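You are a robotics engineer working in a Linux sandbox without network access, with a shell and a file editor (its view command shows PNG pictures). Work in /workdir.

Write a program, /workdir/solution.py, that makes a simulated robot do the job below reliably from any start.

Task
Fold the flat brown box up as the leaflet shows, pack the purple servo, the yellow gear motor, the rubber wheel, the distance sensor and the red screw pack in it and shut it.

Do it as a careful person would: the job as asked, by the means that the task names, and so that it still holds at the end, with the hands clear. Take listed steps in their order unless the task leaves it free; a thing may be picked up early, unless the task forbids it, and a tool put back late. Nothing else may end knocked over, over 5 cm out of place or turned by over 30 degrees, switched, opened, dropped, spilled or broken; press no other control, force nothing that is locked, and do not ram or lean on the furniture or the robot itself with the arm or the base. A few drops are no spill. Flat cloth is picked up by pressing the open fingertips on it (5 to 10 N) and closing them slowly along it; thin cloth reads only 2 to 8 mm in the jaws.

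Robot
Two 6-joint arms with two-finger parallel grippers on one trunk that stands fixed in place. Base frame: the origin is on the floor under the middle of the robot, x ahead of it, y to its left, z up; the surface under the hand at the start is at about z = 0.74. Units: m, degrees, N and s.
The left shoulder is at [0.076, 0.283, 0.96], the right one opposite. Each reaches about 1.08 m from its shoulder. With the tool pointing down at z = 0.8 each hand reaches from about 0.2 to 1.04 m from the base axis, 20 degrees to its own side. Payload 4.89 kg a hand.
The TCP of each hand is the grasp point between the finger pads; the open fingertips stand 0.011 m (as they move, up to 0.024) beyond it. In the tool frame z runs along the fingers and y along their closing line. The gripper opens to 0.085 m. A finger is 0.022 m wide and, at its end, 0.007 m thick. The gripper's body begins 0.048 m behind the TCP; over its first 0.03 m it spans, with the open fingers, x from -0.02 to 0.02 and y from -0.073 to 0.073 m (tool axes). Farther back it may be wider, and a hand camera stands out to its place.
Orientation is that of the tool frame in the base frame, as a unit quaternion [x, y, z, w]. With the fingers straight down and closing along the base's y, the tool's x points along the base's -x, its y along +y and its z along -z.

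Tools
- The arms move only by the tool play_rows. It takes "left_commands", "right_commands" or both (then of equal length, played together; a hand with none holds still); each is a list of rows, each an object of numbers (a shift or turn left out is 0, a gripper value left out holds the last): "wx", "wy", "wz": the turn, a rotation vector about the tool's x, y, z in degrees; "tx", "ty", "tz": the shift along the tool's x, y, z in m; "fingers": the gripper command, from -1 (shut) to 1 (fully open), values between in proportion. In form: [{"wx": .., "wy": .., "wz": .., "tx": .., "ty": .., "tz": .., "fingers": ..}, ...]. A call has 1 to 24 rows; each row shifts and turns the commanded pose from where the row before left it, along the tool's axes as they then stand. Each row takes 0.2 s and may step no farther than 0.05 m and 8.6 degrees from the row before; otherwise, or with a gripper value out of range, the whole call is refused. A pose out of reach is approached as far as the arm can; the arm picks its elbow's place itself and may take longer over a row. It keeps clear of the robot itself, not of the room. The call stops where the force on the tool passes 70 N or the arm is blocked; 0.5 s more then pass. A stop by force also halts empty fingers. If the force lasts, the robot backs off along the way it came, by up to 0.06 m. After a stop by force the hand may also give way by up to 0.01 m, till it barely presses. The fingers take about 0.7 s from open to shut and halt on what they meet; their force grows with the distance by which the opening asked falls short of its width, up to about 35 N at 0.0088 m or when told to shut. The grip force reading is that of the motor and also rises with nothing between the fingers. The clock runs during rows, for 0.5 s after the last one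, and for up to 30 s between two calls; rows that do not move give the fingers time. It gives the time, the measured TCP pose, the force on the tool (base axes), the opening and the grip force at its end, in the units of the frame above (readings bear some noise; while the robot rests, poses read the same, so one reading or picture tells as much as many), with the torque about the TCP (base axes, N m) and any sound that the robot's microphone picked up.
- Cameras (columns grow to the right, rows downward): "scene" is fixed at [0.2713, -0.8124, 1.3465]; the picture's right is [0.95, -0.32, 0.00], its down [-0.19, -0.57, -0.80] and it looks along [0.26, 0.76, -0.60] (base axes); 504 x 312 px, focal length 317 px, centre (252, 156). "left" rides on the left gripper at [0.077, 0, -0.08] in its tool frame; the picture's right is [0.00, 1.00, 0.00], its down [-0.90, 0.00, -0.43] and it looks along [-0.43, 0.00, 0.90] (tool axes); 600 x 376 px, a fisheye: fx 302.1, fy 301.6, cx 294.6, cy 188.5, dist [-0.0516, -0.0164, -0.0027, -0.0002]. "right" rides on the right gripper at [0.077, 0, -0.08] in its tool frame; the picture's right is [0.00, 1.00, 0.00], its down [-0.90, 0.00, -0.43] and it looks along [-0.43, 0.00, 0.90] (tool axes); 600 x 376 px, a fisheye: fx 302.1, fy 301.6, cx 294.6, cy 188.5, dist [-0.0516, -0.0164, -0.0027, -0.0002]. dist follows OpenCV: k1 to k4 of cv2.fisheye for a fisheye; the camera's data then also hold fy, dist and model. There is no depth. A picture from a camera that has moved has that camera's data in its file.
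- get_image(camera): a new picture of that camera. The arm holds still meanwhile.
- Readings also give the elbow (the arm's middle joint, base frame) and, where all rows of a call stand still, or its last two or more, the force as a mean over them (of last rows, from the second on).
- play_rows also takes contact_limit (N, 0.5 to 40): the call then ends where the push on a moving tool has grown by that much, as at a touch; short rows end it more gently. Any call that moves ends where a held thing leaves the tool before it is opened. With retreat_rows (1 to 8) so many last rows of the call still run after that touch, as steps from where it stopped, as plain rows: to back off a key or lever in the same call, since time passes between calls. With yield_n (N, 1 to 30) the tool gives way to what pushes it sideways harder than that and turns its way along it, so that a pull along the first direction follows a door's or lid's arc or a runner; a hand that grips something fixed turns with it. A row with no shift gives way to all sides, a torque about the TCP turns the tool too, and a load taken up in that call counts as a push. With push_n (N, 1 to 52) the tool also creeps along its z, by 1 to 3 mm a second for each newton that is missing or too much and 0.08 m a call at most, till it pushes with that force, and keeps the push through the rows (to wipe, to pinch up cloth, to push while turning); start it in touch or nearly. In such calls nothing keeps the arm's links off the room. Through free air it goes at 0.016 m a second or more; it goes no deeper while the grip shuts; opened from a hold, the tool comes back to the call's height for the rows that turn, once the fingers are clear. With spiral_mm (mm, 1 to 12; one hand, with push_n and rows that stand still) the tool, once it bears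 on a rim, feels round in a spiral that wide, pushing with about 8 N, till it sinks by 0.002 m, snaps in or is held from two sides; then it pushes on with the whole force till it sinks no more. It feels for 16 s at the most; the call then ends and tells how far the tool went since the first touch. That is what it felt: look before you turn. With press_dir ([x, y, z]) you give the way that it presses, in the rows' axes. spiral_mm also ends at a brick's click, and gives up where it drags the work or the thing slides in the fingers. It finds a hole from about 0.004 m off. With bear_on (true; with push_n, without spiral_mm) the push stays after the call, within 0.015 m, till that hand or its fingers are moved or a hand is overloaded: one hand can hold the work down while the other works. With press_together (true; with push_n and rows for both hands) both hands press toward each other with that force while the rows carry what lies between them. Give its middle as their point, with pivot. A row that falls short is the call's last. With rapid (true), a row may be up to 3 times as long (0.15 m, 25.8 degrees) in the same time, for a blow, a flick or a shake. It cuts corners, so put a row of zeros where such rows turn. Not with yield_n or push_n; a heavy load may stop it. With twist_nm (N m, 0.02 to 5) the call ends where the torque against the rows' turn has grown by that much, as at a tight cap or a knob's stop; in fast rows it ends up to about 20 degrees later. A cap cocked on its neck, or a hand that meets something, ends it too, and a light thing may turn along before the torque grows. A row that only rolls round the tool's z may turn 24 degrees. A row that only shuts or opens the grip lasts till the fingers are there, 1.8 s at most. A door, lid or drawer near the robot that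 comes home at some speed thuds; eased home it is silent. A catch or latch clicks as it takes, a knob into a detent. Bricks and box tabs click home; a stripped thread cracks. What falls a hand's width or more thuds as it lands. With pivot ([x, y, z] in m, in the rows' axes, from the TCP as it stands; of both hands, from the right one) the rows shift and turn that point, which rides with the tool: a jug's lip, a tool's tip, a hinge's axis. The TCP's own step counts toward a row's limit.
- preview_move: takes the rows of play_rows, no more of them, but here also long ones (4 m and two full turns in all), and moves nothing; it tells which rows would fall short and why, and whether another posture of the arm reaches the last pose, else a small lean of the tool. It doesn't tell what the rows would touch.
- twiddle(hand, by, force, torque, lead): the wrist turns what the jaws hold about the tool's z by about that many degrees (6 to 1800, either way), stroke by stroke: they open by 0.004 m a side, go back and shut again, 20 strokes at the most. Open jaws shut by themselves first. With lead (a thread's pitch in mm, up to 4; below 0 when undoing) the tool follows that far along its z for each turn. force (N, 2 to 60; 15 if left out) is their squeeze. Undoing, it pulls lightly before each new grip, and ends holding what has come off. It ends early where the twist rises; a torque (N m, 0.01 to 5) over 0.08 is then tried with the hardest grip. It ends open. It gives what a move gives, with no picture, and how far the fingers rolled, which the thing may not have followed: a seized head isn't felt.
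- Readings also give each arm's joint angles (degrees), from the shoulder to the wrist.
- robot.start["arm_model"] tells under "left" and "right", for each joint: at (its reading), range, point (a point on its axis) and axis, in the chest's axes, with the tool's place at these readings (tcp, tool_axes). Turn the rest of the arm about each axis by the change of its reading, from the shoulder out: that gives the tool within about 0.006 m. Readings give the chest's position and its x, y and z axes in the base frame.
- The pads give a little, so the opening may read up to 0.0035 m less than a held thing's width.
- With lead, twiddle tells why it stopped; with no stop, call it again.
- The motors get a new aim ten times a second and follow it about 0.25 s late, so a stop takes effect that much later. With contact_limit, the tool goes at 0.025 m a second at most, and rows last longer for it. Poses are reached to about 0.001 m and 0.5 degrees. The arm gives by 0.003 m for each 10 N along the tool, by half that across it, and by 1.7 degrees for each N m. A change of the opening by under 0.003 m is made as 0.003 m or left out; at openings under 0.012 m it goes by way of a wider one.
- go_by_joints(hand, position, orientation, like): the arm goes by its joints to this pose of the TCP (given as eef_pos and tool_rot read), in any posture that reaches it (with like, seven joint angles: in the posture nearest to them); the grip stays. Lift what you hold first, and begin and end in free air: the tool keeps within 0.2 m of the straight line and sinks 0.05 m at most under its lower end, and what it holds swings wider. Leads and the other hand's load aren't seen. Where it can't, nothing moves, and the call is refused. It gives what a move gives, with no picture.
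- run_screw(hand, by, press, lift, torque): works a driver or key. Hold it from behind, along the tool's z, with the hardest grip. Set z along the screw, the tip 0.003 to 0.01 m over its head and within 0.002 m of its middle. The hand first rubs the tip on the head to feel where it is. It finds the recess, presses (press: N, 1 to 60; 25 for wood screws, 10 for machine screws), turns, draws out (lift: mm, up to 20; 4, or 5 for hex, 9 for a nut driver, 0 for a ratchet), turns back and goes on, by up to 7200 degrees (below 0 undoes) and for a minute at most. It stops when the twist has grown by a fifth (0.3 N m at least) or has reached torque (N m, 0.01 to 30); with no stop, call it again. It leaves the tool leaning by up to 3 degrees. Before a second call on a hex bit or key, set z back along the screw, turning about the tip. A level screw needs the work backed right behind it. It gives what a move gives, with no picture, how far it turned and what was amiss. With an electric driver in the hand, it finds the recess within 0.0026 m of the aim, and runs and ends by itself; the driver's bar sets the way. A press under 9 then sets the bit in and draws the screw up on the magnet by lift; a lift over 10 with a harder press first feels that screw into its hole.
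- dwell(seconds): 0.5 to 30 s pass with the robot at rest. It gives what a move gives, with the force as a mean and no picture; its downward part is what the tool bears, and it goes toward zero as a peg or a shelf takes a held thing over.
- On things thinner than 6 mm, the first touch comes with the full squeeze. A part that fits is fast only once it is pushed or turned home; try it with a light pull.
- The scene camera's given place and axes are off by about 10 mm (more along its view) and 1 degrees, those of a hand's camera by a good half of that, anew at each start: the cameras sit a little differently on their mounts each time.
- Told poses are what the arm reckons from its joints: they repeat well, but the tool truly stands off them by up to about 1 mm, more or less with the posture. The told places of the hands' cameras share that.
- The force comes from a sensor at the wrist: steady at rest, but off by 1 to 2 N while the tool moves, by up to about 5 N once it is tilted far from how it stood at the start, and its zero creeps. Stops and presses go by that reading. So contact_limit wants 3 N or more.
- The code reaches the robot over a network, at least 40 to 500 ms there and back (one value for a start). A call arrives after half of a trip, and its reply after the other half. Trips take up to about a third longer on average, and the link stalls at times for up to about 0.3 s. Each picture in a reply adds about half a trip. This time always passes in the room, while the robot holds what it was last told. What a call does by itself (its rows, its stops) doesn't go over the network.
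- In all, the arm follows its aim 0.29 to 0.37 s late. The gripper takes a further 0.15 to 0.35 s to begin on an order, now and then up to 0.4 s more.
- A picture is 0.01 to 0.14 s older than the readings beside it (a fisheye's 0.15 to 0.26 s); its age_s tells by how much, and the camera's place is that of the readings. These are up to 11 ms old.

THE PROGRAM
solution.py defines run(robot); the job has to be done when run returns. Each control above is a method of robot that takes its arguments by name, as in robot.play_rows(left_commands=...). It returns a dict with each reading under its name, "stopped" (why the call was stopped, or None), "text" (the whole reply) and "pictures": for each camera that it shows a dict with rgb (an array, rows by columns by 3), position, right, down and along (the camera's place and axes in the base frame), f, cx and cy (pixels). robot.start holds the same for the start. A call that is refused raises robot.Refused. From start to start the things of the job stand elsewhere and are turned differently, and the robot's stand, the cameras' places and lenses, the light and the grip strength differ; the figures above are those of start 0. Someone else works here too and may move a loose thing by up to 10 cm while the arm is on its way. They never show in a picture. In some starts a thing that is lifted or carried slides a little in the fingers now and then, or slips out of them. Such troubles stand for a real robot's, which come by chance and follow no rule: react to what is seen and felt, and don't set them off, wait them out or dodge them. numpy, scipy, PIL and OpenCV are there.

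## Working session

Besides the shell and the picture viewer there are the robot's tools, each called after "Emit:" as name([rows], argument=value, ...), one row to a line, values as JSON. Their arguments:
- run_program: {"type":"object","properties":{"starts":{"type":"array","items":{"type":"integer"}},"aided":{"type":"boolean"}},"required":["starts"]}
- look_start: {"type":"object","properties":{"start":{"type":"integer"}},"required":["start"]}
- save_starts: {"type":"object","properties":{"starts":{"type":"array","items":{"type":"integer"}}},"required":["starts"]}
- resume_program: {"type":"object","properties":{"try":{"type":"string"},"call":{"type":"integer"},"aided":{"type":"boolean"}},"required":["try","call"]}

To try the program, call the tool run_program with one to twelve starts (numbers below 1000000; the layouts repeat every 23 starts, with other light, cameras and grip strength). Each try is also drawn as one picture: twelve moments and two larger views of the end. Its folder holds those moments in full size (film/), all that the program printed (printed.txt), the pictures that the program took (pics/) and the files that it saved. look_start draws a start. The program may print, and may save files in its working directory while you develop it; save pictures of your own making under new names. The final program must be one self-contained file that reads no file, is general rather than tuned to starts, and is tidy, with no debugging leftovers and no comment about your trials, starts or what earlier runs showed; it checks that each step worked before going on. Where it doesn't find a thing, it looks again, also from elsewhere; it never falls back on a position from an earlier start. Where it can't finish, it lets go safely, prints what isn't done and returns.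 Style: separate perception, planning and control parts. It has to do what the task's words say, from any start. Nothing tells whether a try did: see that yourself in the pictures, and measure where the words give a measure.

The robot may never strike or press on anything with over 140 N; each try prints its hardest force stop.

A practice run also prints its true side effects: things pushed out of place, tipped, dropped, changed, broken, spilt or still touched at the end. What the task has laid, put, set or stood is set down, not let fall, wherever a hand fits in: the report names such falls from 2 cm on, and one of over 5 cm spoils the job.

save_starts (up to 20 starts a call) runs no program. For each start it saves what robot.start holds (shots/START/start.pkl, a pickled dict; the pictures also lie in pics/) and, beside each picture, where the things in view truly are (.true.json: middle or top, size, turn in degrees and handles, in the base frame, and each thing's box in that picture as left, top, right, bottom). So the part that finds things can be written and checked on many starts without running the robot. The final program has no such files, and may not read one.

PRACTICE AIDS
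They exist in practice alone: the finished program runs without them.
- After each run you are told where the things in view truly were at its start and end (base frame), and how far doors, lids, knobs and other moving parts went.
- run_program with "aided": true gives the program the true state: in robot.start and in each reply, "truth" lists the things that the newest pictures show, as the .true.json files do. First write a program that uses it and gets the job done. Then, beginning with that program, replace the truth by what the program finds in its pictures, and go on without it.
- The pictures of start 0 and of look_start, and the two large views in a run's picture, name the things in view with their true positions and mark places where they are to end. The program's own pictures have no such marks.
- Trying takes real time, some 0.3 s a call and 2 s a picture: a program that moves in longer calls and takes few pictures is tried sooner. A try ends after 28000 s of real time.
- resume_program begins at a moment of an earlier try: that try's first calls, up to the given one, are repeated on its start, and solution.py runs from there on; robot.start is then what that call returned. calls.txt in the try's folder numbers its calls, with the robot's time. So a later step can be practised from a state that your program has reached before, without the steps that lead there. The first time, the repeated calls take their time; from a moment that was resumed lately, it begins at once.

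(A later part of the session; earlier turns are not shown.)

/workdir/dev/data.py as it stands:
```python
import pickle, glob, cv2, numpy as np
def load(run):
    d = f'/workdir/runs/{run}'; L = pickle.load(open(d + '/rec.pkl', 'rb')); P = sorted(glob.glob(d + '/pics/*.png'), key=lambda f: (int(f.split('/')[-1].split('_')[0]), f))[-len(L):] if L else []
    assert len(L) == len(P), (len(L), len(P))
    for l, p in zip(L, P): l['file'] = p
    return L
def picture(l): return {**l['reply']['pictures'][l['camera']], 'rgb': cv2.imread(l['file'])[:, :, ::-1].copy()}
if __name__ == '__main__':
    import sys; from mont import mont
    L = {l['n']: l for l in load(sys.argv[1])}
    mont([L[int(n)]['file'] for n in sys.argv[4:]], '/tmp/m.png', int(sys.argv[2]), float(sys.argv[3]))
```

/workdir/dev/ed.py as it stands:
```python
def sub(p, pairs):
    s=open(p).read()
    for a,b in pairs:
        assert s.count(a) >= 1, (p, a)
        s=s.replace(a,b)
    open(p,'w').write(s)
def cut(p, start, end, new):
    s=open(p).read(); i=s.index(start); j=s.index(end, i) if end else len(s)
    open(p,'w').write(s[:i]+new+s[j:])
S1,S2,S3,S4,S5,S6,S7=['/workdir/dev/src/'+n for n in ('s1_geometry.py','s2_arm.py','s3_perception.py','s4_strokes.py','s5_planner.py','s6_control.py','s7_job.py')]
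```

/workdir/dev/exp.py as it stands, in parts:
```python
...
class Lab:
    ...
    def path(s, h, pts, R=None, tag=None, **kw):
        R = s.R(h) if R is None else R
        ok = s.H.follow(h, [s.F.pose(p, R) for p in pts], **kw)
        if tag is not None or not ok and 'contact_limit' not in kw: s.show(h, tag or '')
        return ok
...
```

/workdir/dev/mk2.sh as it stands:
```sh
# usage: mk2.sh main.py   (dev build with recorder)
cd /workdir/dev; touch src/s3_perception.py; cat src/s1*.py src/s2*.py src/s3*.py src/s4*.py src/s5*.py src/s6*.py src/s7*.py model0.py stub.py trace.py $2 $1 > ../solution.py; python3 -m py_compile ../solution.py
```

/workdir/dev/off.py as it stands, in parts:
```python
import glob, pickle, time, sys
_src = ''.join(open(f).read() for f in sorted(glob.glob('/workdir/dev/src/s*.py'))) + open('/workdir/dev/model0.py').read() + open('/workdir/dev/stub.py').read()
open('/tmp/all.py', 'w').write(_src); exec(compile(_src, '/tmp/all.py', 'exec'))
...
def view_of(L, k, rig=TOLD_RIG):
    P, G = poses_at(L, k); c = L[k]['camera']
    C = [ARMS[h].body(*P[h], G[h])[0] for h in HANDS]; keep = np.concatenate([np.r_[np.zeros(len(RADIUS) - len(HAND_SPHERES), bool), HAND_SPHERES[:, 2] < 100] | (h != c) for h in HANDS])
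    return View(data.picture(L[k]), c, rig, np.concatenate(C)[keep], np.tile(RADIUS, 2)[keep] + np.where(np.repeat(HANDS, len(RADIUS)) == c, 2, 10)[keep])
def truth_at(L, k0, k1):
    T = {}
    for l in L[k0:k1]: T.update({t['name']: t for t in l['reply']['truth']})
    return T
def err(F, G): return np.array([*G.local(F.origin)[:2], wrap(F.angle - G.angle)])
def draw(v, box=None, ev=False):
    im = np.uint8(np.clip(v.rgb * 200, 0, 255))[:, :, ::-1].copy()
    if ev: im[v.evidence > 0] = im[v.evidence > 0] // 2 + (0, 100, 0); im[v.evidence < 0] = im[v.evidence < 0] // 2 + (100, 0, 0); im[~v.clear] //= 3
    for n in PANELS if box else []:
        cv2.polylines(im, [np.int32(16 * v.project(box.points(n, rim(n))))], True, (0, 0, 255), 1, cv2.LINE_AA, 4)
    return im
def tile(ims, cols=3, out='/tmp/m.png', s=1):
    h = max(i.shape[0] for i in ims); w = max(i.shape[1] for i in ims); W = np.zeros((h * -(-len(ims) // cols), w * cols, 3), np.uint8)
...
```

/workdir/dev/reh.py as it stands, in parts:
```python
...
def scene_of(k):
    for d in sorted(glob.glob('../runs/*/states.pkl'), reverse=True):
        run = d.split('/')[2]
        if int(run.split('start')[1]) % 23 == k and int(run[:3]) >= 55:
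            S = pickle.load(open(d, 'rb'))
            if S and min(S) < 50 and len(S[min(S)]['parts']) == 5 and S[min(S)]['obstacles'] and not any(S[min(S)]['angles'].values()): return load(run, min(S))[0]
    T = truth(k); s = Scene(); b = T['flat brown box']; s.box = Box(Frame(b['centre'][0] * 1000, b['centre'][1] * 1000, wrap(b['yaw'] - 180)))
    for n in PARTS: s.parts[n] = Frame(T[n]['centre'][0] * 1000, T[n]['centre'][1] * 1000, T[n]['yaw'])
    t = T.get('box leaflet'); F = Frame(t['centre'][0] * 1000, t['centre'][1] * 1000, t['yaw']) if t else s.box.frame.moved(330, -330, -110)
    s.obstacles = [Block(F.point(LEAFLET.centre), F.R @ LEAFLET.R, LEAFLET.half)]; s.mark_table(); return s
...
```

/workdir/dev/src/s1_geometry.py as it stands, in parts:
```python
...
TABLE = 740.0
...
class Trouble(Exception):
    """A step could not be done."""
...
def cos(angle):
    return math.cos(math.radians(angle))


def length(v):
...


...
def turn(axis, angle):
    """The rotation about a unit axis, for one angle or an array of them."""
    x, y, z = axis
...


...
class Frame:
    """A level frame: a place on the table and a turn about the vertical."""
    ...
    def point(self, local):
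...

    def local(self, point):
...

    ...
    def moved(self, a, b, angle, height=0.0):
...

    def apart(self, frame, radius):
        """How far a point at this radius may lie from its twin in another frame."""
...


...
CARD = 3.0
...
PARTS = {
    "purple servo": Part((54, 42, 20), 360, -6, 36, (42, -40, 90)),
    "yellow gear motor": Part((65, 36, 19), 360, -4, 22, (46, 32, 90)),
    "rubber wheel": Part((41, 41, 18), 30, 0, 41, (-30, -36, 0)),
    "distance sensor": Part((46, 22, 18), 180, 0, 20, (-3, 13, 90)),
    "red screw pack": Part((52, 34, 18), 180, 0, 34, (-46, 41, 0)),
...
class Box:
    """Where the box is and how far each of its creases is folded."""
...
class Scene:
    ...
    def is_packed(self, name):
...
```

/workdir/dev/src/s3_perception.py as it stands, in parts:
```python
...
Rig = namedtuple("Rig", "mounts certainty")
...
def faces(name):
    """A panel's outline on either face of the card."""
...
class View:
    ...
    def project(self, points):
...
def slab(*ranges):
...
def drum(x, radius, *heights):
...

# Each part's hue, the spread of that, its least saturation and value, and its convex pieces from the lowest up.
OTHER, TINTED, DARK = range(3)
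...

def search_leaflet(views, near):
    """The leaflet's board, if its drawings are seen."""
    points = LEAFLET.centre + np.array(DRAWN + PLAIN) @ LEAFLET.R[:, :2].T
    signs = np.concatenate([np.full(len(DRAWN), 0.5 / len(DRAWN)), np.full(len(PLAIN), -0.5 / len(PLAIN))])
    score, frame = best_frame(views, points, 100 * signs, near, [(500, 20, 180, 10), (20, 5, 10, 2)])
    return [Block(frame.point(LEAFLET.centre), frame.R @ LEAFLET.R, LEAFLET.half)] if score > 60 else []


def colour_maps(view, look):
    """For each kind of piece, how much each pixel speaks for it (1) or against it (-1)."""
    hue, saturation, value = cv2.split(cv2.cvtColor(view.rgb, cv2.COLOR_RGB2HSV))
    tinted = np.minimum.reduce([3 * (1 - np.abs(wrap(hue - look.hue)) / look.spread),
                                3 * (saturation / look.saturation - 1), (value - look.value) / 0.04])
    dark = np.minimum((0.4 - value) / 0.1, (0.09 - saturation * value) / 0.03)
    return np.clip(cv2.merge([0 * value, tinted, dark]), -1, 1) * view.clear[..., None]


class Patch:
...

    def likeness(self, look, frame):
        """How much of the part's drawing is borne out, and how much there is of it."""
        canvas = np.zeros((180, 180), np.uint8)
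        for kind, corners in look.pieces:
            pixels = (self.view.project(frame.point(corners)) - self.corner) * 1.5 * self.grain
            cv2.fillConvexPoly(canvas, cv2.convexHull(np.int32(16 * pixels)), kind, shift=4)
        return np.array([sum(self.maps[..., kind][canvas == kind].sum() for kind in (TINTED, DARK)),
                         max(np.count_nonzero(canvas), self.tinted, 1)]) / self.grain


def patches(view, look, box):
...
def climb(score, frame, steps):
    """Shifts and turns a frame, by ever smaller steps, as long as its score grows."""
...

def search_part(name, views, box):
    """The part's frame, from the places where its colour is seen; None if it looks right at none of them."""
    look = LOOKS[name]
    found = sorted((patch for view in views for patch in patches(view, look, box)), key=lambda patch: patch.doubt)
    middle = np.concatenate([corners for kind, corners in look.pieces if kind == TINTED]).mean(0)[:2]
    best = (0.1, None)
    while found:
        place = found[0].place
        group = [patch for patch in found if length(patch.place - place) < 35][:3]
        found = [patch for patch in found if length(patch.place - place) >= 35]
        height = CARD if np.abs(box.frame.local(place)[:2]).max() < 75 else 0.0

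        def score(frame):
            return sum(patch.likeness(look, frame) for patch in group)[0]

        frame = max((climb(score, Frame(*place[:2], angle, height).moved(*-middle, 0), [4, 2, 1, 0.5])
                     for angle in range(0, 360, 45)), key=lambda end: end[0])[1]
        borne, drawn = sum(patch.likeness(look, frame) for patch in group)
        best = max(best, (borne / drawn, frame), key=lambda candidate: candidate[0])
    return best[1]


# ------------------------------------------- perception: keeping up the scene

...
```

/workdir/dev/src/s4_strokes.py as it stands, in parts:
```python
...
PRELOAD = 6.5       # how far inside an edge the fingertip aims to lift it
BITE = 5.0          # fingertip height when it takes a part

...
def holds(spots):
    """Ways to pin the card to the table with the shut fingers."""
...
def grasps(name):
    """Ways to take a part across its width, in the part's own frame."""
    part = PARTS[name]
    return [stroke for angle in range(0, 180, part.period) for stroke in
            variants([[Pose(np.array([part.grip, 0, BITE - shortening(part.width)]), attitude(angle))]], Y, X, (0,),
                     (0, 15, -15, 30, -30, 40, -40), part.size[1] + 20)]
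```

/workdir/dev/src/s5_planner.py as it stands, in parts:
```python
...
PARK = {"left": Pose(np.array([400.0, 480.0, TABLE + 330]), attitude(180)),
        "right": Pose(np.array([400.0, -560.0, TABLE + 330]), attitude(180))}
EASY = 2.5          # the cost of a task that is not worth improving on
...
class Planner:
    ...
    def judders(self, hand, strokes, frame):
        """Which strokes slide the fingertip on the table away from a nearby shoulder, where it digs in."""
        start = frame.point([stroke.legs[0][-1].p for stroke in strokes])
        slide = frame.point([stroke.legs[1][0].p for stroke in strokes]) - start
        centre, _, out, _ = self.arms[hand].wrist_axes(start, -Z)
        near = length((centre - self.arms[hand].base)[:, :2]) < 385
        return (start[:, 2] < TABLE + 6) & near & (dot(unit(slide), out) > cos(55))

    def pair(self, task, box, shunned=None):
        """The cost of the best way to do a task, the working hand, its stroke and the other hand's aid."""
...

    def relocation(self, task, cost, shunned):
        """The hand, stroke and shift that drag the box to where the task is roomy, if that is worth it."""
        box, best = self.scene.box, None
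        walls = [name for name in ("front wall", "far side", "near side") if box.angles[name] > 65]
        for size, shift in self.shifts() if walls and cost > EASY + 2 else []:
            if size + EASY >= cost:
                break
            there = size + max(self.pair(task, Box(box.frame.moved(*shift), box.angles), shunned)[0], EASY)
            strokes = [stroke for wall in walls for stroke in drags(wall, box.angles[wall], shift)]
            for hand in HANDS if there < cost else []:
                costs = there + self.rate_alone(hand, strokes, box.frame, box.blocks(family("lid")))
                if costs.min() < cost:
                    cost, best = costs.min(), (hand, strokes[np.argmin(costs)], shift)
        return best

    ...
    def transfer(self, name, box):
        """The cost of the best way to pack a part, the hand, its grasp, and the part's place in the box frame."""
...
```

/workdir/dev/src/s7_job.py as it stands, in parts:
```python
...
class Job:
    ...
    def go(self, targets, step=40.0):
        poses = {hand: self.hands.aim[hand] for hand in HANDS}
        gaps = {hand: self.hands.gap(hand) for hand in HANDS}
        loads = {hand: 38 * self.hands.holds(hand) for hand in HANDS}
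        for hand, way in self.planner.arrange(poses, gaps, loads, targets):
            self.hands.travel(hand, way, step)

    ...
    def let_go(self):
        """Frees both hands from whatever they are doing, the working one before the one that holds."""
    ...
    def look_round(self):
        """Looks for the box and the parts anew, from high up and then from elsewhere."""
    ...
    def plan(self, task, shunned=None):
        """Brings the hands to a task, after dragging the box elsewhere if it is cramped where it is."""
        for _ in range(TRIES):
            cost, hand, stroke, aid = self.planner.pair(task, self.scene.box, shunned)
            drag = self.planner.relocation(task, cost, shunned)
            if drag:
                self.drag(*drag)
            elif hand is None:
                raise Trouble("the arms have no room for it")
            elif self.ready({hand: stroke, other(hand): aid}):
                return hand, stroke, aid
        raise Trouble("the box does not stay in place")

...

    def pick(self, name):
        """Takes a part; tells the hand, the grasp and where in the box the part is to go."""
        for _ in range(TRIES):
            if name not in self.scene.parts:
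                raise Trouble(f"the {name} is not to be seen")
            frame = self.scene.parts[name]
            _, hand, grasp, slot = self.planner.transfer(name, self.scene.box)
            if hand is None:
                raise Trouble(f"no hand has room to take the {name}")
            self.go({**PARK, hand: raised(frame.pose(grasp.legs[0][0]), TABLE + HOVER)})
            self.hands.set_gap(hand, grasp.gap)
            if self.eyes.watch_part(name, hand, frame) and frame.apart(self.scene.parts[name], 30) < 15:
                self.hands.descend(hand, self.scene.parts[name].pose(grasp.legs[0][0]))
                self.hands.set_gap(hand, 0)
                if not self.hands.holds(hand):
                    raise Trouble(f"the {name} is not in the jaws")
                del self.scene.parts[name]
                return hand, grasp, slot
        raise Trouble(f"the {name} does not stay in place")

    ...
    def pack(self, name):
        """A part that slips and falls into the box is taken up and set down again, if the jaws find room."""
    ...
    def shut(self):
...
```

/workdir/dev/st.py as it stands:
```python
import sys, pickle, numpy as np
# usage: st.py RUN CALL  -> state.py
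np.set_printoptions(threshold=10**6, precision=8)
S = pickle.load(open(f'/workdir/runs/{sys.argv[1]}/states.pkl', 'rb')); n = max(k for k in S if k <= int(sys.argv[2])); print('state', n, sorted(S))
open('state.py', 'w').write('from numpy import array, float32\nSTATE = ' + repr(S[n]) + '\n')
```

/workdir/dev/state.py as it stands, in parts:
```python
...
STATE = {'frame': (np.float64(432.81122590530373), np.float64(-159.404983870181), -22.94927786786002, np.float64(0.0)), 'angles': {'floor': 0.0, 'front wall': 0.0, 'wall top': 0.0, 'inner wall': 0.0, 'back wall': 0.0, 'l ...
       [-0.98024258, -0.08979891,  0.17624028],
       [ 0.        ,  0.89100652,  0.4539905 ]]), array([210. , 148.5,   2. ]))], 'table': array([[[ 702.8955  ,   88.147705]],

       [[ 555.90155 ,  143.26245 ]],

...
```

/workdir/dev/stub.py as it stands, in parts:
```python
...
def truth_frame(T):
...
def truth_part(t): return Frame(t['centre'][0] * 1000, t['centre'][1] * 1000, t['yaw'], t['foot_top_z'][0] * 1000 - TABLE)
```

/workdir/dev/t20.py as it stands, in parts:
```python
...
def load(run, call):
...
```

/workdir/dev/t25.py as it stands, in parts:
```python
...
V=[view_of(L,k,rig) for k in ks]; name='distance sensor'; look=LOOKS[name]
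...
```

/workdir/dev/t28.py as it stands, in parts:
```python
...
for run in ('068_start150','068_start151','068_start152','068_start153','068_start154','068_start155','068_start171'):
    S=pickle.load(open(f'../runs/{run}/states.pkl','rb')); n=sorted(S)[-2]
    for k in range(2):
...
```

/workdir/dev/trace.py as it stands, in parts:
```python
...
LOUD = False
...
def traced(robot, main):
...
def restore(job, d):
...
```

View /tmp/m.png

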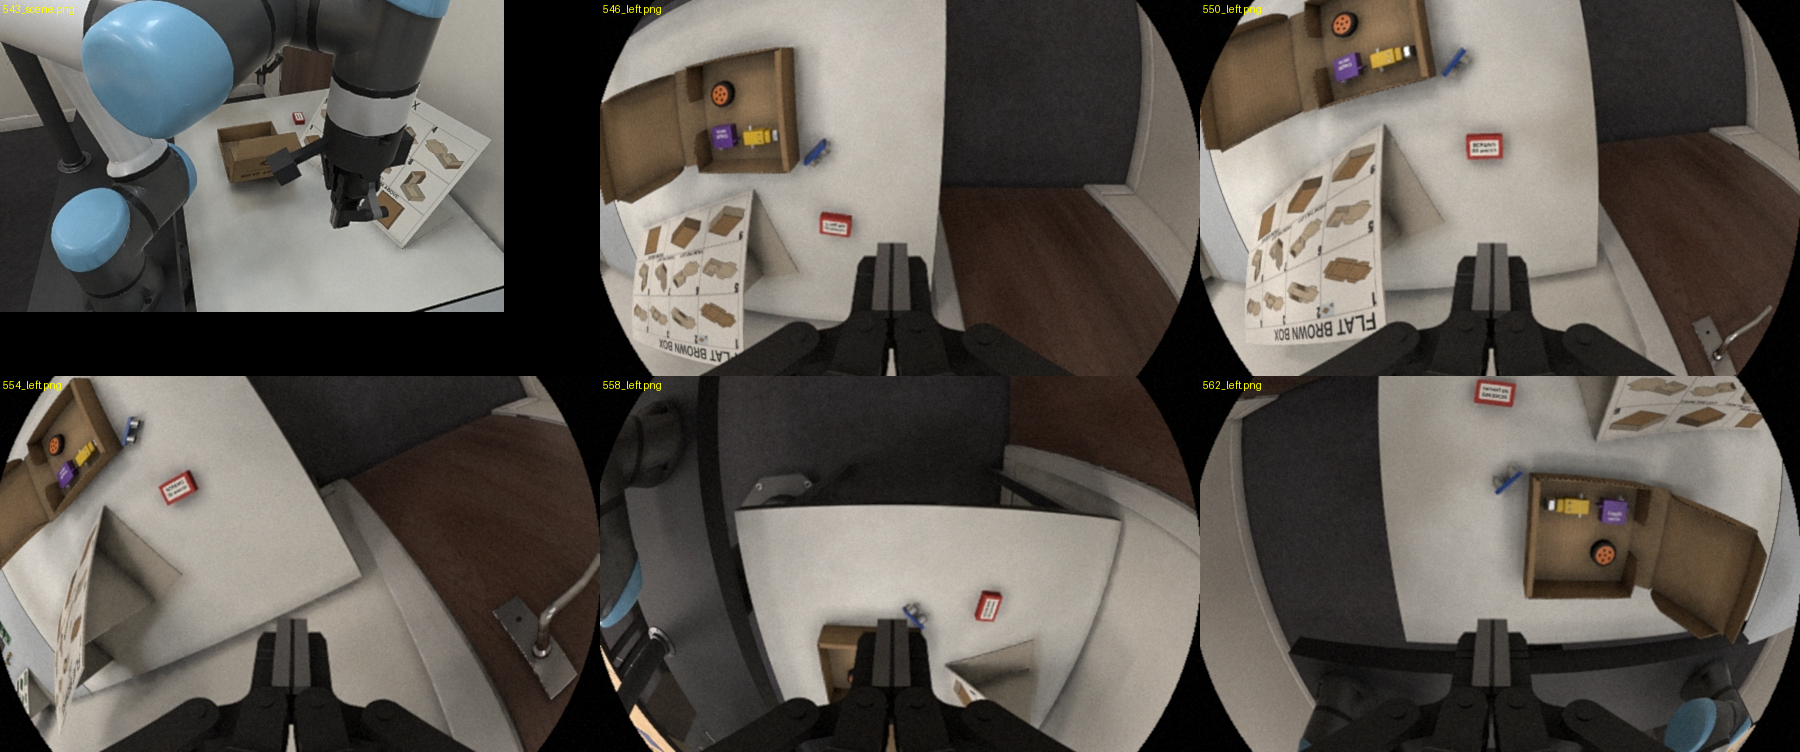

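```bash
cd /workdir/dev; export OMP_NUM_THREADS=1
cat > /tmp/e.py <<'E'
import sys; sys.path.insert(0,'/workdir/dev')
from ed import *
cut(S3,"# Each part's hue,","def search_leaflet",'''# Each part's hue, the spread of that, its least saturation and value, the rolls about its length
# that it can come to rest in, and its convex pieces from the lowest up.
OTHER, TINTED, DARK = range(3)
Look = namedtuple("Look", "hue spread saturation value rolls pieces")
LOOKS = {
    "purple servo": Look(266, 22, 0.22, 0.1, (0, 90), [
        (TINTED, slab((-20, 20), (-21, 15), (0, 20))), (TINTED, slab((-27, 27), (4, 6.5), (0, 20)))]),
    "yellow gear motor": Look(47, 10, 0.4, 0.2, (0,), [
        (DARK, slab((27, 32.5), (-9, 9), (2, 17))), (OTHER, slab((14, 27), (-10, 10), (2, 17))),
        (TINTED, slab((4, 14), (-9.5, 9.5), (1, 18))), (TINTED, slab((-32.5, 4), (-11, 11), (0, 19)))]),
    "rubber wheel": Look(20, 9, 0.35, 0.36, (0,), [(DARK, drum(0, 20.5, 0, 18)), (TINTED, drum(0, 16, 18))]),
    "distance sensor": Look(226, 16, 0.24, 0.1, (0, 105, 180), [
        (TINTED, slab((-23, 23), (-11, 11), (0, 2))),
        *((OTHER, drum(x, 8, 2, 18)) for x in (-13, 13)), *((DARK, drum(x, 6, 18)) for x in (-13, 13))]),
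    "red screw pack": Look(0, 13, 0.3, 0.2, (0, 90), [
        (TINTED, slab((-26, 26), (-17, 17), (0, 18))), (OTHER, slab((-20, 20), (-11, 11), (18,)))]),
}


def rolled(name, roll):
    """A part's pieces as it lies rolled over on the table, and the way that its top faces."""
    R, middle = turn(X, roll), PARTS[name].size[2] / 2 * Z
    pieces = [(kind, (corners - middle) @ R.T) for kind, corners in LOOKS[name].pieces]
    lowest = min(corners[:, 2].min() for _, corners in pieces)
    return [(kind, corners - lowest * Z) for kind, corners in pieces], R @ Z


''')
sub(S3,[("""    def likeness(self, look, frame):""","""    def likeness(self, pieces, top, frame):"""),
("""        for kind, corners in look.pieces:
            pixels = (self.view""","""        for kind, corners in pieces if frame.local(self.view.eye) @ top > 0 else pieces[::-1]:
            pixels = (self.view"""),
])
cut(S3,"def search_part(name, views, box):","# ------------------------------------------- perception: keeping",'''def fit_part(name, roll, group, height):
    """How much of the part's drawing a group of patches bears out at best, and its frame then."""
    pieces, top = rolled(name, roll)
    middle = np.concatenate([corners for kind, corners in pieces if kind == TINTED]).mean(0)[:2]

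    def likeness(frame):
        return sum(patch.likeness(pieces, top, frame) for patch in group)

    starts = [Frame(*group[0].place[:2], angle, height).moved(*-middle, 0) for angle in range(0, 360, 45)]
    frame = max((climb(lambda frame: likeness(frame)[0], start, [4, 2, 1, 0.5]) for start in starts),
                key=lambda end: end[0])[1]
    return np.divide(*likeness(frame)), frame


def search_part(name, views, box):
    """The part's frame, from the places where its colour is seen; None if it looks right at none of them."""
    look, best = LOOKS[name], (0.1, None)
    found = sorted((patch for view in views for patch in patches(view, look, box)), key=lambda patch: patch.doubt)
    while found:
        place = found[0].place
        group = [patch for patch in found if length(patch.place - place) < 35][:3]
        found = [patch for patch in found if length(patch.place - place) >= 35]
        height = CARD if np.abs(box.frame.local(place)[:2]).max() < 75 else 0.0
        for roll in look.rolls:
            share, frame = fit_part(name, roll, group, height)
            best = max(best, (share * (0.7 if roll else 1), frame), key=lambda candidate: candidate[0])
            if share > 0.55:
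                break
    return best[1]


''')
sub(S5,[("cos(55))","cos(70))"),
("def relocation(self, task, cost, shunned):","def relocation(self, cost, cost_at):"),
("to where the task is roomy, if that is worth it","to where a step costs less, if that is worth it"),
("max(self.pair(task, Box(box.frame.moved(*shift), box.angles), shunned)[0], EASY)","max(cost_at(Box(box.frame.moved(*shift), box.angles)), EASY)")])
sub(S7,[("38 * self.hands.holds(hand)","28 * self.hands.holds(hand)"),
("self.planner.relocation(task, cost, shunned)","self.planner.relocation(cost, lambda box: self.planner.pair(task, box, shunned)[0])"),
("""            if hand is None:
                raise Trouble(f"no hand has room to take the {name}")
""","""            if hand is None:
                self.make_room(name)
                continue
"""),
("""    def pick(self, name):
""","""    def make_room(self, name):
        \"\"\"Drags the box away from a part that lies too near it.\"\"\"
        drag = not self.scene.is_packed(name) and self.planner.relocation(
            np.inf, lambda box: self.planner.transfer(name, box)[0])
        if not drag:
            raise Trouble(f"no hand has room to take the {name}")
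        self.drag(*drag)

    def pick(self, name):
"""),])
sub('/workdir/dev/reh.py',[("38 * (","28 * (")])
E
python3 /tmp/e.py; cat > t29.py <<'E'
from off import *
run='069_start240'; L=data.load(run); S=pickle.load(open(f'../runs/{run}/states.pkl','rb'))[483]
rig=Rig(*S['rig']); box=Box(Frame(*S['frame']),S['angles']); name='distance sensor'
for lo,hi in ((509,517),(509,529),(531,539),(553,561),(512,512),(516,516),(520,520),(524,524),(528,528)):
    ks=[k for k,l in enumerate(L) if lo<=l['n']<=hi]; V=[view_of(L,k,rig) for k in ks]
    G=truth_part(truth_at(L,0,ks[-1]+1)[name]); F=search_part(name,V,box)
    g=sorted((p for v in V for p in patches(v,LOOKS[name],box)),key=lambda p:p.doubt)[:3]
    print(lo,hi,F and err(F,G),[round(fit_part(name,r,g,0)[0],2) for r in (0,105,180)] if g else '')
# all close views and surveys
import collections
E_=collections.defaultdict(list)
for f in sorted(glob.glob('../runs/06[89]*/states.pkl')):
    run=f.split('/')[2]; L=data.load(run); SS=pickle.load(open(f,'rb')); log=open(f.replace('states.pkl','log.txt')).read().split('\n'); idx={l['n']:k for k,l in enumerate(L)}
    n0=min(SS); V=[view_of(L,k,Rig(*SS[n0]['rig'])) for k in range(5)]; T=truth_at(L,0,12)
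    for name in PARTS:
        F=search_part(name,V,Box(Frame(*SS[n0]['frame'])))
        if name in T: E_[name,'high'].append([*np.abs(err(F,truth_part(T[name]))[:2]),0 if 'wheel' in name else abs((err(F,truth_part(T[name]))[2]+90)%180-90)] if F else [99]*3)
    for l in log:
        if ' see ' in l:
            n=int(l.split()[0][1:]); name=next(p for p in PARTS if p in l); S=SS[max(k for k in SS if k<n)]; k=idx[n]
            T=truth_at(L,0,k+1); F=search_part(name,[view_of(L,k,Rig(*S['rig']))],Box(truth_frame(T),S['angles']))
            e=err(F,truth_part(T[name])) if F else [99]*3
            E_[name,'close'].append([abs(e[0]),abs(e[1]),0 if 'wheel' in name else abs((e[2]+90)%180-90)])
for k,v in sorted(E_.items()): print(k,len(v),np.median(v,0),np.max(v,0))
E
time python3 t29.py; tail -6 /tmp/reh.txt
```

```text
509 517 [  -3.39   13.25 -176.  ] [np.float64(-0.45), np.float64(0.43), np.float64(-0.24)]
509 529 [-2.98 -2.13 -0.5 ] [np.float64(-0.35), np.float64(0.76), np.float64(-0.16)]
531 539 [  -3.23   13.47 -179.  ] [np.float64(-0.43), np.float64(0.44), np.float64(-0.26)]
553 561 [  -3.31   13.35 -176.  ] [np.float64(-0.46), np.float64(0.43), np.float64(-0.25)]
512 512 [-3.67 -1.45 -2.  ] [np.float64(-0.24), np.float64(0.86), np.float64(0.05)]
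516 516 [  -2.81   13.05 -179.  ] [np.float64(-0.27), np.float64(0.74), np.float64(-0.2)]
520 520 [-2.54  0.7  -0.5 ] [np.float64(-0.07), np.float64(0.68), np.float64(-0.23)]
524 524 [-11.83  21.34   1.  ] [np.float64(0.3), np.float64(0.27), np.float64(0.15)]
528 528 [-1.68 -3.38 -0.5 ] [np.float64(-0.32), np.float64(0.68), np.float64(-0.28)]
('distance sensor', 'close') 49 [1.   0.51 0.5 ] [3.44 2.05 1.  ]
('distance sensor', 'high') 18 [0.65 0.98 0.5 ] [2.87 1.95 1.5 ]
('purple servo', 'close') 36 [1.12 0.55 0.5 ] [5.93 2.14 1.5 ]
('purple servo', 'high') 18 [0.74 0.81 1.  ] [2.25 2.93 3.  ]
('red screw pack', 'close') 40 [0.56 0.59 0.5 ] [2.15 1.87 1.5 ]
('red screw pack', 'high') 18 [0.77 0.59 0.5 ] [2.05 1.24 1.  ]
('rubber wheel', 'close') 36 [0.68 0.67 0.  ] [1.41 2.3  0.  ]
('rubber wheel', 'high') 18 [0.61 0.75 0.  ] [1.94 1.59 0.  ]
('yellow gear motor', 'close') 36 [0.84 0.7  0.5 ] [20.6   1.93  1.5 ]
('yellow gear motor', 'high') 18 [0.94 0.53 1.  ] [1.98 3.56 4.5 ]
13 @470,-80,-5 l l l l r r l l l r r r l r r r L L L R pack:l4 r
14 @483,-103,9 l r l l r r l l l r r r l r r r L L L sensor:l5 pack:l4 r
15 @401,-164,1 l l l l r r l l l r r r D0,-40,10 r r r r L L L L pack:l4 r
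16 @443,-41,-14 l l l l r r l l l r r l l r r r L L L L pack:l4 r
17 @369,-161,-13 l r l l r D25,40,0 r l l l r r r D25,80,0 l r r r L L L L pack:l4 r
18 @652,-154,77 l r l l r r l l l r r D-25,40,0 l r r D50,80,-20 r D25,-0,-10 l:r4 servo:l18 L L L pack:l4 r
real	1m14.848s
user	1m13.634s
sys	0m0.287s
```

```bash
cd /workdir/dev; export OMP_NUM_THREADS=1; grep -n "see yellow\|see purple" ../runs/06[289]*/log.txt | awk '{split($NF,a,","); if (a[1]>3||a[1]<-3||a[3]>5||a[3]<-5) print}'; cat > t30.py <<'E'
from off import *
ims=[]
for f in sorted(glob.glob('../runs/06[89]*/states.pkl')):
    run=f.split('/')[2]; L=data.load(run); SS=pickle.load(open(f,'rb')); log=open(f.replace('states.pkl','log.txt')).read().split('\n'); idx={l['n']:k for k,l in enumerate(L)}
    for l in log:
        if ' see yellow' in l:
            n=int(l.split()[0][1:]); name=next(p for p in PARTS if p in l); S=SS[max(k for k in SS if k<n)]; k=idx[n]
            T=truth_at(L,0,k+1); v=view_of(L,k,Rig(*S['rig'])); B=Box(truth_frame(T),S['angles']); F=search_part(name,[v],B); G=truth_part(T[name])
            e=err(F,G)
            if abs(e[0])>3 or abs(e[2])>10:
                print(run,n,e,l); g=list(patches(v,LOOKS[name],B)); print([ (p.place, p.likeness(*rolled(name,0),G), p.likeness(*rolled(name,0),F)) for p in g]); ims.append(draw(v))
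tile(ims,2)
E
python3 t30.py
```

```text
../runs/062_start145/log.txt:383:#431 see purple servo -3.2,1.4,0.5
../runs/062_start165/log.txt:387:#440 see purple servo -3.8,0.0,-1.0
../runs/062_start165/log.txt:403:#457 see yellow gear motor 15.9,-0.2,4.0
../runs/068_start150/log.txt:386:#434 see purple servo -3.7,0.2,0.0
../runs/068_start150/log.txt:404:#453 see yellow gear motor -3.8,-0.2,-1.0
../runs/068_start151/log.txt:366:#411 see purple servo -4.1,-0.8,-1.0
../runs/068_start152/log.txt:391:#438 see purple servo -3.3,-1.1,-0.5
../runs/068_start202/log.txt:407:#462 see purple servo -5.9,-0.4,0.0
../runs/069_start241/log.txt:379:#428 see purple servo -3.9,-0.1,-1.0
../runs/069_start244/log.txt:385:#432 see purple servo -3.2,-1.3,-1.0
../runs/069_start248/log.txt:417:#471 see purple servo -4.4,-0.7,1.0
068_start150 453 [ -20.6    -0.38 -179.5 ] #453 see yellow gear motor -3.8,-0.2,-1.0
[(array([ 530.95, -111.87,  750.  ]), array([2707.56, 3871.86]), array([3182.  , 3783.93]))]
```

```bash
cd /workdir/dev; export OMP_NUM_THREADS=1; cat > /tmp/e.py <<'E'
import sys; sys.path.insert(0,'/workdir/dev')
from ed import *
sub(S4,[("part.size[1] + 20)]","OPENING)]"),("BITE = 5.0 ","OPENING = 60.0      # the jaws' opening before they take a part\nBITE = 5.0 ")])
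E
python3 /tmp/e.py; python3 st.py 069_start240 508; cat > m_x.py <<'E'
def main(job, R):
    global LOUD; LOUD = True
    restore(job, STATE); del job.scene.parts['distance sensor']
    job.let_go(); job.look_round(); job.pack('distance sensor'); job.pack('red screw pack'); job.shut(); job.go(PARK)
def run(robot): traced(robot, main)
E
sh mk2.sh m_x.py state.py; tail -4 /tmp/reh.txt
```

```text
state 483 [35, 60, 101, 120, 139, 158, 177, 202, 226, 257, 278, 298, 323, 364, 388, 408, 429, 448, 465, 483]
15 @401,-164,1 l l l l r r l l l r r r D0,-40,10 r r r r L L L L pack:l4 r
16 @443,-41,-14 l l l l r r l l l r r l l r r r L L L L pack:l4 r
17 @369,-161,-13 l r l l r D25,40,0 r l l l r r r D25,80,0 l r r r L L L L pack:l4 r
18 @652,-154,77 l r l l r r l l l r r D-25,40,0 l r r D50,80,-20 r D25,-0,-10 l:r4 servo:l18 L L L pack:l4 r
```

Emit:
resume_program(try="069_start240", call=508, aided=true)

```text
start 240: the program ran to its end; ended at 1391 s after 118 calls; force stops 0; side effects: none; picture: runs/070_start240/film.png
truly, at the start (base frame, m): flat brown box middle [0.322, -0.077, 0.741], turned 179.0 degrees; purple servo middle [0.274, 0.184, 0.75], turned 111.0 degrees; flat brown box inside top [0.322, -0.078, 0.743], turned 179.0 degrees; yellow gear motor middle [0.432, 0.153, 0.749], turned 166.0 degrees; rubber wheel middle [0.536, 0.118, 0.749], turned -12.0 degrees; distance sensor middle [0.527, 0.188, 0.749], turned 56.0 degrees; red screw pack middle [0.612, 0.099, 0.749], turned 82.0 degrees; box leaflet middle [0.699, -0.22, 0.873], turned -74.0 degrees; door lever middle [0.922, 0.461, 1.021], turned to -0.0 degrees (shut 0.0, open 40.0); flat brown box left back ear middle [0.434, -0.19, 0.741], turned to 0.0 degrees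 (shut 90.0, open 0.0); flat brown box left side middle [0.436, -0.078, 0.741], turned to -0.0 degrees (shut 90.0, open 0.0); flat brown box left lid wing middle [0.423, -0.302, 0.741], turned to 0.0 degrees (shut 90.0, open 0.0); flat brown box left front ear middle [0.436, 0.035, 0.741], turned to -0.0 degrees (shut 90.0, open 0.0); flat brown box back wall middle [0.321, -0.19, 0.741], turned to -0.0 degrees (shut 90.0, open 0.0); flat brown box lid middle [0.32, -0.298, 0.741], turned to 0.0 degrees (shut 90.0, open 0.0); door middle [0.922, 0.75, 0.999], turned to 0.0 degrees (shut 0.0, open 100.0)
truly, at the end (base frame, m): flat brown box middle [0.346, -0.037, 0.741], turned 180.0 degrees; purple servo middle [0.389, -0.079, 0.753], turned -90.0 degrees; flat brown box inside top [0.346, -0.039, 0.743], turned 180.0 degrees; yellow gear motor middle [0.39, -0.004, 0.752], turned 90.0 degrees; rubber wheel middle [0.316, -0.073, 0.752], turned -160.0 degrees; distance sensor middle [0.487, 0.083, 0.75], turned 131.0 degrees; red screw pack middle [0.612, 0.099, 0.749], turned 82.0 degrees; flat brown box lid flap middle [0.345, -0.237, 0.935], turned to 50.3 degrees (shut 90.0, open 0.0); flat brown box left lid wing middle [0.427, -0.19, 0.856], turned to 89.8 degrees (shut 90.0, open 0.0); box leaflet middle [0.699, -0.22, 0.873], turned -74.0 degrees; flat brown box lid middle [0.345, -0.207, 0.843], turned to 27.6 degrees (shut 90.0, open 0.0); flat brown box wall top middle [0.346, 0.046, 0.795], turned to 83.7 degrees (shut 90.0, open 0.0); flat brown box left side middle [0.433, -0.038, 0.768], turned to 88.8 degrees (shut 90.0, open 0.0); flat brown box left back ear middle [0.403, -0.122, 0.769], turned to 88.2 degrees (shut 90.0, open 0.0); flat brown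 box right lid wing middle [0.262, -0.19, 0.856], turned to 88.9 degrees (shut 90.0, open 0.0); flat brown box front wall middle [0.346, 0.05, 0.768], turned to 89.5 degrees (shut 90.0, open 0.0)
truly, parts that move: door lever turns from 0 (shut) to 40 (open) degrees: -0 at the start, -0 to -0 on the way, -0 at the end; flat brown box left back ear turns from 90 (shut) to 0 (open) degrees: 0 at the start, -57.4 to 167.6 on the way, 88.2 at the end; flat brown box left side turns from 90 (shut) to 0 (open) degrees: -0 at the start, -0 to 156 on the way, 88.8 at the end; flat brown box left lid wing turns from 90 (shut) to 0 (open) degrees: 0 at the start, 0 to 170.1 on the way, 89.8 at the end; flat brown box left front ear turns from 90 (shut) to 0 (open) degrees: -0 at the start, -57.4 to 143.5 on the way, 89.6 at the end; flat brown box back wall turns from 90 (shut) to 0 (open) degrees: -0 at the start, -0.2 to 89.1 on the way, 34.1 at the end; flat brown box lid turns from 90 (shut) to 0 (open) degrees: 0 at the start, -0.2 to 50.4 on the way, 27.6 at the end; door turns from 0 (shut) to 100 (open) degrees: 0 at the start, 0 to 0 on the way, 0 at the end
#24 drag left -61,-3,1
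#32 see distance sensor -1.1,12.0,-3.5
#34 TROUBLE the left hand is blocked
#49 see distance sensor -3.1,13.1,2.5
#57 see distance sensor -2.2,13.1,2.5
#61 TROUBLE the distance sensor does not stay in place
#74 see distance sensor -2.5,13.0,2.5
#81 see distance sensor -1.3,13.2,2.5
#84 TROUBLE the distance sensor does not stay in place
#97 see distance sensor -3.2,13.1,4.0
#105 see distance sensor -2.6,12.9,2.5
#109 TROUBLE the distance sensor does not stay in place
#118 TROUBLE the distance sensor does not stay in place
Traceback (most recent call last):
  File "solution.py", line 1865, in traced
    try: main(job, R)
         ~~~~^^^^^^^^
  File "solution.py", line 2040, in main
    job.let_go(); job.look_round(); job.pack('distance sensor'); job.pack('red screw pack'); job.shut(); job.go(PARK)
                                    ~~~~~~~~^^^^^^^^^^^^^^^^^^^
  File "solution.py", line 1722, in pack
    self.persist(step)
    ~~~~~~~~~~~~^^^^^^
  File "solution.py", line 1485, in persist
    raise Trouble(reason)
<run_path>.Trouble: the distance sensor does not stay in place

calls 118 sim 1390s real 182s cpu 24s
```

```bash
cd /workdir/dev; export OMP_NUM_THREADS=1; ./lg 070 28 62 130 | grep -v " r \|^  3[6-9]\|^  4[0-5]"; cat > t31.py <<'E'
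from off import *
run='070_start240'; import json
L=pickle.load(open(f'../runs/{run}/rec.pkl','rb')); P=sorted(glob.glob(f'../runs/{run}/pics/*.png'), key=lambda f: (int(f.split('/')[-1].split('_')[0]), f))[-len(L):]
for l,p in zip(L,P): l['file']=p
S=pickle.load(open('../runs/069_start240/states.pkl','rb'))[483]; rig=Rig(*S['rig']); name='distance sensor'; ims=[]
for k,l in enumerate(L):
    if l['n'] in (32,49,53,57):
        v=view_of(L,k,rig); T=truth_at(L,0,k+1); B=Box(truth_frame(T),S['angles']); G=truth_part(T[name]); G=G.moved(0,0,0,TABLE-G.origin[2]); F=search_part(name,[v],B)
        p=list(patches(v,LOOKS[name],B))[0]; print(l['n'],err(F,G))
        rgb=cv2.warpAffine(np.uint8(np.clip(v.rgb*230,0,255))[:,:,::-1], np.column_stack([np.eye(2), -p.corner]) * 1.5 * p.grain, (180, 180)); m=np.uint8(127+127*p.maps)
        ims+=[rgb,np.dstack([m[...,1]]*3),np.dstack([m[...,2]]*3)]
        for fr in (F,G):
            canvas=np.zeros((180,180),np.uint8); pieces,top=rolled(name,105)
            for kind, corners in pieces if fr.local(v.eye)@top>0 else pieces[::-1]:
                cv2.fillConvexPoly(canvas, cv2.convexHull(np.int32(16*(v.project(fr.point(corners)) - p.corner) * 1.5 * p.grain)), [60,150,255][kind], shift=4)
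            ims.append(np.dstack([canvas]*3))
tile(ims,5,s=1.4)
E
python3 t31.py
```

```text
#28 see distance sensor -2.6,-2.1,-2.0
  29 l 23r 142.0,121.1,129.8 F -0,1,1 g60.4 
  31 l 1r 142.0,121.1,129.7 F -1,0,0 g60.4 
#32 see distance sensor -1.1,12.0,-3.5
  33 l 4r 130.4,112.0,61.8 F -0,1,1 g60.4 
  34 l 9r 130.9,112.0,7.8 F 0,1,1 g60.4 stopped in row 9 (left hand): the force on the tool changed by as much as was asked; the c
#34 TROUBLE the left hand is blocked
  35 l 1r 130.9,111.9,7.9 F -0,1,1 g75.2 
#45 box moved 3 e-0.8,-1.1,-0.4
  46 l 7r 143.1,121.7,130.6 F -0,1,1 g75.2 
  48 l 1r 143.3,121.9,130.8 F -0,1,1 g60.4 
#49 see distance sensor -3.1,13.1,2.5
  50 l 3r 133.0,112.5,130.1 F -0,0,-0 g60.4 
  52 l 1r 133.0,112.8,130.0 F -1,1,0 g60.4 
#53 see distance sensor -3.0,-2.2,-2.0
  54 l 3r 143.6,123.0,130.3 F -0,0,0 g60.4 
  56 l 1r 143.7,122.9,130.2 F -0,0,0 g60.4 
#57 see distance sensor -2.2,13.1,2.5
  58 l 3r 132.6,112.8,130.2 F 0,1,0 g60.4 
  60 l 1r 132.6,112.8,130.2 F 0,1,0 g60.4 
#61 see distance sensor -3.0,-2.1,-2.0
#61 TROUBLE the distance sensor does not stay in place
32 [ -1.02  11.89 176.5 ]
49 [  -3.13   13.25 -177.5 ]
53 [-3.03 -2.01 -2.  ]
57 [  -2.86   13.18 -177.5 ]
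```

View /tmp/m.png

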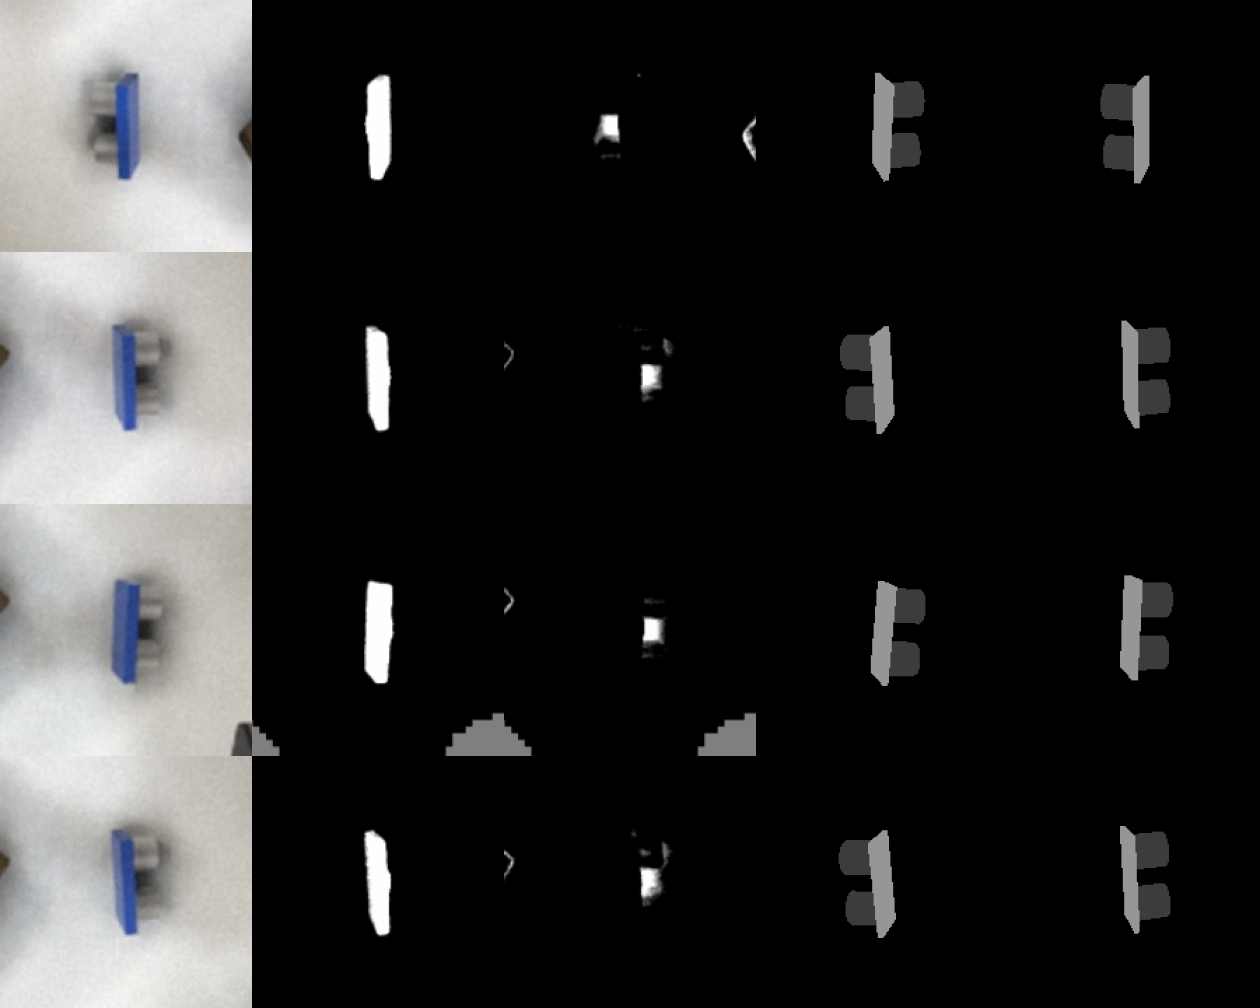

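```bash
cd /workdir/dev; export OMP_NUM_THREADS=1; cat > /tmp/e.py <<'E'
import sys; sys.path.insert(0,'/workdir/dev')
from ed import *
sub(S3,[("OTHER, TINTED, DARK = range(3)","OTHER, TINTED, DARK, GREY = range(4)"),("*((OTHER, drum(x, 8, 2, 18))","*((GREY, drum(x, 8, 2, 18))"),
("cv2.merge([0 * value, tinted, dark])","cv2.merge([0 * value, tinted, dark, 0.75 - value])"),("for kind in (TINTED, DARK)),","for kind in (TINTED, DARK, GREY)),")])
sub(S7,[("frame.apart(self.scene.parts[name], 30) < 15","frame.apart(self.scene.parts[name], 15) < 9")])
E
python3 /tmp/e.py; sed -i 's/\[60,150,255\]/[60,150,255,90]/' t31.py; python3 t31.py; python3 t29.py | grep -v "motor\|servo\|wheel\|pack"; python3 - <<'E'
import re
s=open('/workdir/dev/t25.py').read()
open('/tmp/t25b.py','w').write("import sys; sys.path.insert(0,'/workdir/dev')\n"+s.split("ims=[]")[0]+"print(err(search_part(name,V,box),G), err(search_part(name,V[:5],box),G), fit_part(name,0,sorted((p for v in V for p in patches(v,look,box)),key=lambda p:p.doubt)[:3],0)[0])")
E
python3 /tmp/t25b.py; sh mk2.sh m_x.py state.py
```

```text
32 [-0.74 -3.1   2.5 ]
49 [-2.33 -1.6  -0.5 ]
53 [-2.8  -2.18 -0.5 ]
57 [-2.34 -1.74 -2.  ]
509 517 [  -4.12   12.9  -177.5 ] [np.float64(-0.19), np.float64(0.34), np.float64(-0.21)]
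509 529 [-2.98 -2.13 -0.5 ] [np.float64(-0.19), np.float64(0.46), np.float64(-0.15)]
531 539 [  -4.4    13.35 -179.  ] [np.float64(-0.17), np.float64(0.34), np.float64(-0.23)]
553 561 [  -3.93   13.74 -177.5 ] [np.float64(-0.19), np.float64(0.34), np.float64(-0.22)]
512 512 [-3.67 -1.45 -2.  ] [np.float64(-0.06), np.float64(0.53), np.float64(0.06)]
516 516 [  -3.29   13.2  -179.  ] [np.float64(-0.16), np.float64(0.46), np.float64(-0.2)]
520 520 [-2.25  0.28 -2.  ] [np.float64(0.01), np.float64(0.3), np.float64(-0.19)]
524 524 [-11.83  21.34   1.  ] [np.float64(0.18), np.float64(0.24), np.float64(0.15)]
528 528 [-1.68 -3.38 -0.5 ] [np.float64(-0.21), np.float64(0.41), np.float64(-0.28)]
('distance sensor', 'close') 49 [1.05 0.44 0.5 ] [3.44 2.05 1.  ]
('distance sensor', 'high') 18 [0.68 0.98 0.5 ] [2.36 1.9  1.5 ]
[  -0.25    0.86 -178.  ] [ -1.07  -0.41 179.  ] 0.15846334483463806
```

Emit:
resume_program(try="069_start240", call=508, aided=true)

```text
start 240: the program ran to its end; ended at 1454 s after 112 calls; force stops 0; side effects: none; picture: runs/071_start240/film.png
truly, at the start (base frame, m): flat brown box middle [0.322, -0.077, 0.741], turned 179.0 degrees; purple servo middle [0.274, 0.184, 0.75], turned 111.0 degrees; flat brown box inside top [0.322, -0.078, 0.743], turned 179.0 degrees; yellow gear motor middle [0.432, 0.153, 0.749], turned 166.0 degrees; rubber wheel middle [0.536, 0.118, 0.749], turned -12.0 degrees; distance sensor middle [0.527, 0.188, 0.749], turned 56.0 degrees; red screw pack middle [0.612, 0.099, 0.749], turned 82.0 degrees; box leaflet middle [0.699, -0.22, 0.873], turned -74.0 degrees; door lever middle [0.922, 0.461, 1.021], turned to -0.0 degrees (shut 0.0, open 40.0); flat brown box left back ear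 middle [0.434, -0.19, 0.741], turned to 0.0 degrees (shut 90.0, open 0.0); flat brown box left side middle [0.436, -0.078, 0.741], turned to -0.0 degrees (shut 90.0, open 0.0); flat brown box left lid wing middle [0.423, -0.302, 0.741], turned to 0.0 degrees (shut 90.0, open 0.0); flat brown box left front ear middle [0.436, 0.035, 0.741], turned to -0.0 degrees (shut 90.0, open 0.0); flat brown box back wall middle [0.321, -0.19, 0.741], turned to -0.0 degrees (shut 90.0, open 0.0); flat brown box lid middle [0.32, -0.298, 0.741], turned to 0.0 degrees (shut 90.0, open 0.0); door middle [0.922, 0.75, 0.999], turned to 0.0 degrees (shut 0.0, open 100.0)
truly, at the end (base frame, m): 
truly, parts that move: door lever turns from 0 (shut) to 40 (open) degrees: -0 at the start, -0 to -0 on the way, -0 at the end; flat brown box left back ear turns from 90 (shut) to 0 (open) degrees: 0 at the start, 0 to 90.1 on the way, 89.8 at the end; flat brown box left side turns from 90 (shut) to 0 (open) degrees: -0 at the start, -0 to 89.4 on the way, 89.4 at the end; flat brown box left lid wing turns from 90 (shut) to 0 (open) degrees: 0 at the start, 0 to 89.8 on the way, 89.8 at the end; flat brown box left front ear turns from 90 (shut) to 0 (open) degrees: -0 at the start, -0 to 89.6 on the way, 89.6 at the end; flat brown box back wall turns from 90 (shut) to 0 (open) degrees: -0 at the start, -0 to 90.5 on the way, 90.3 at the end; flat brown box lid turns from 90 (shut) to 0 (open) degrees: 0 at the start, 0 to 91.5 on the way, 91.5 at the end; door turns from 0 (shut) to 100 (open) degrees: 0 at the start, 0 to 0 on the way, 0 at the end
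#35 TROUBLE the left hand did not arrive
#64 see distance sensor -5.8,-7.6,-22.0
#64 1335s sensor l off -1,-2 z3 yaw -1 tilt 180
#80 1369s pack l off 1,-0 z3 yaw 0 tilt 0
#110 box moved 18 e1.3,-1.9,0.1
#110 1440s bw=88/90 l=95/92 e1.3,-1.9,0.1
calls 112 sim 1454s real 257s cpu 22s
```

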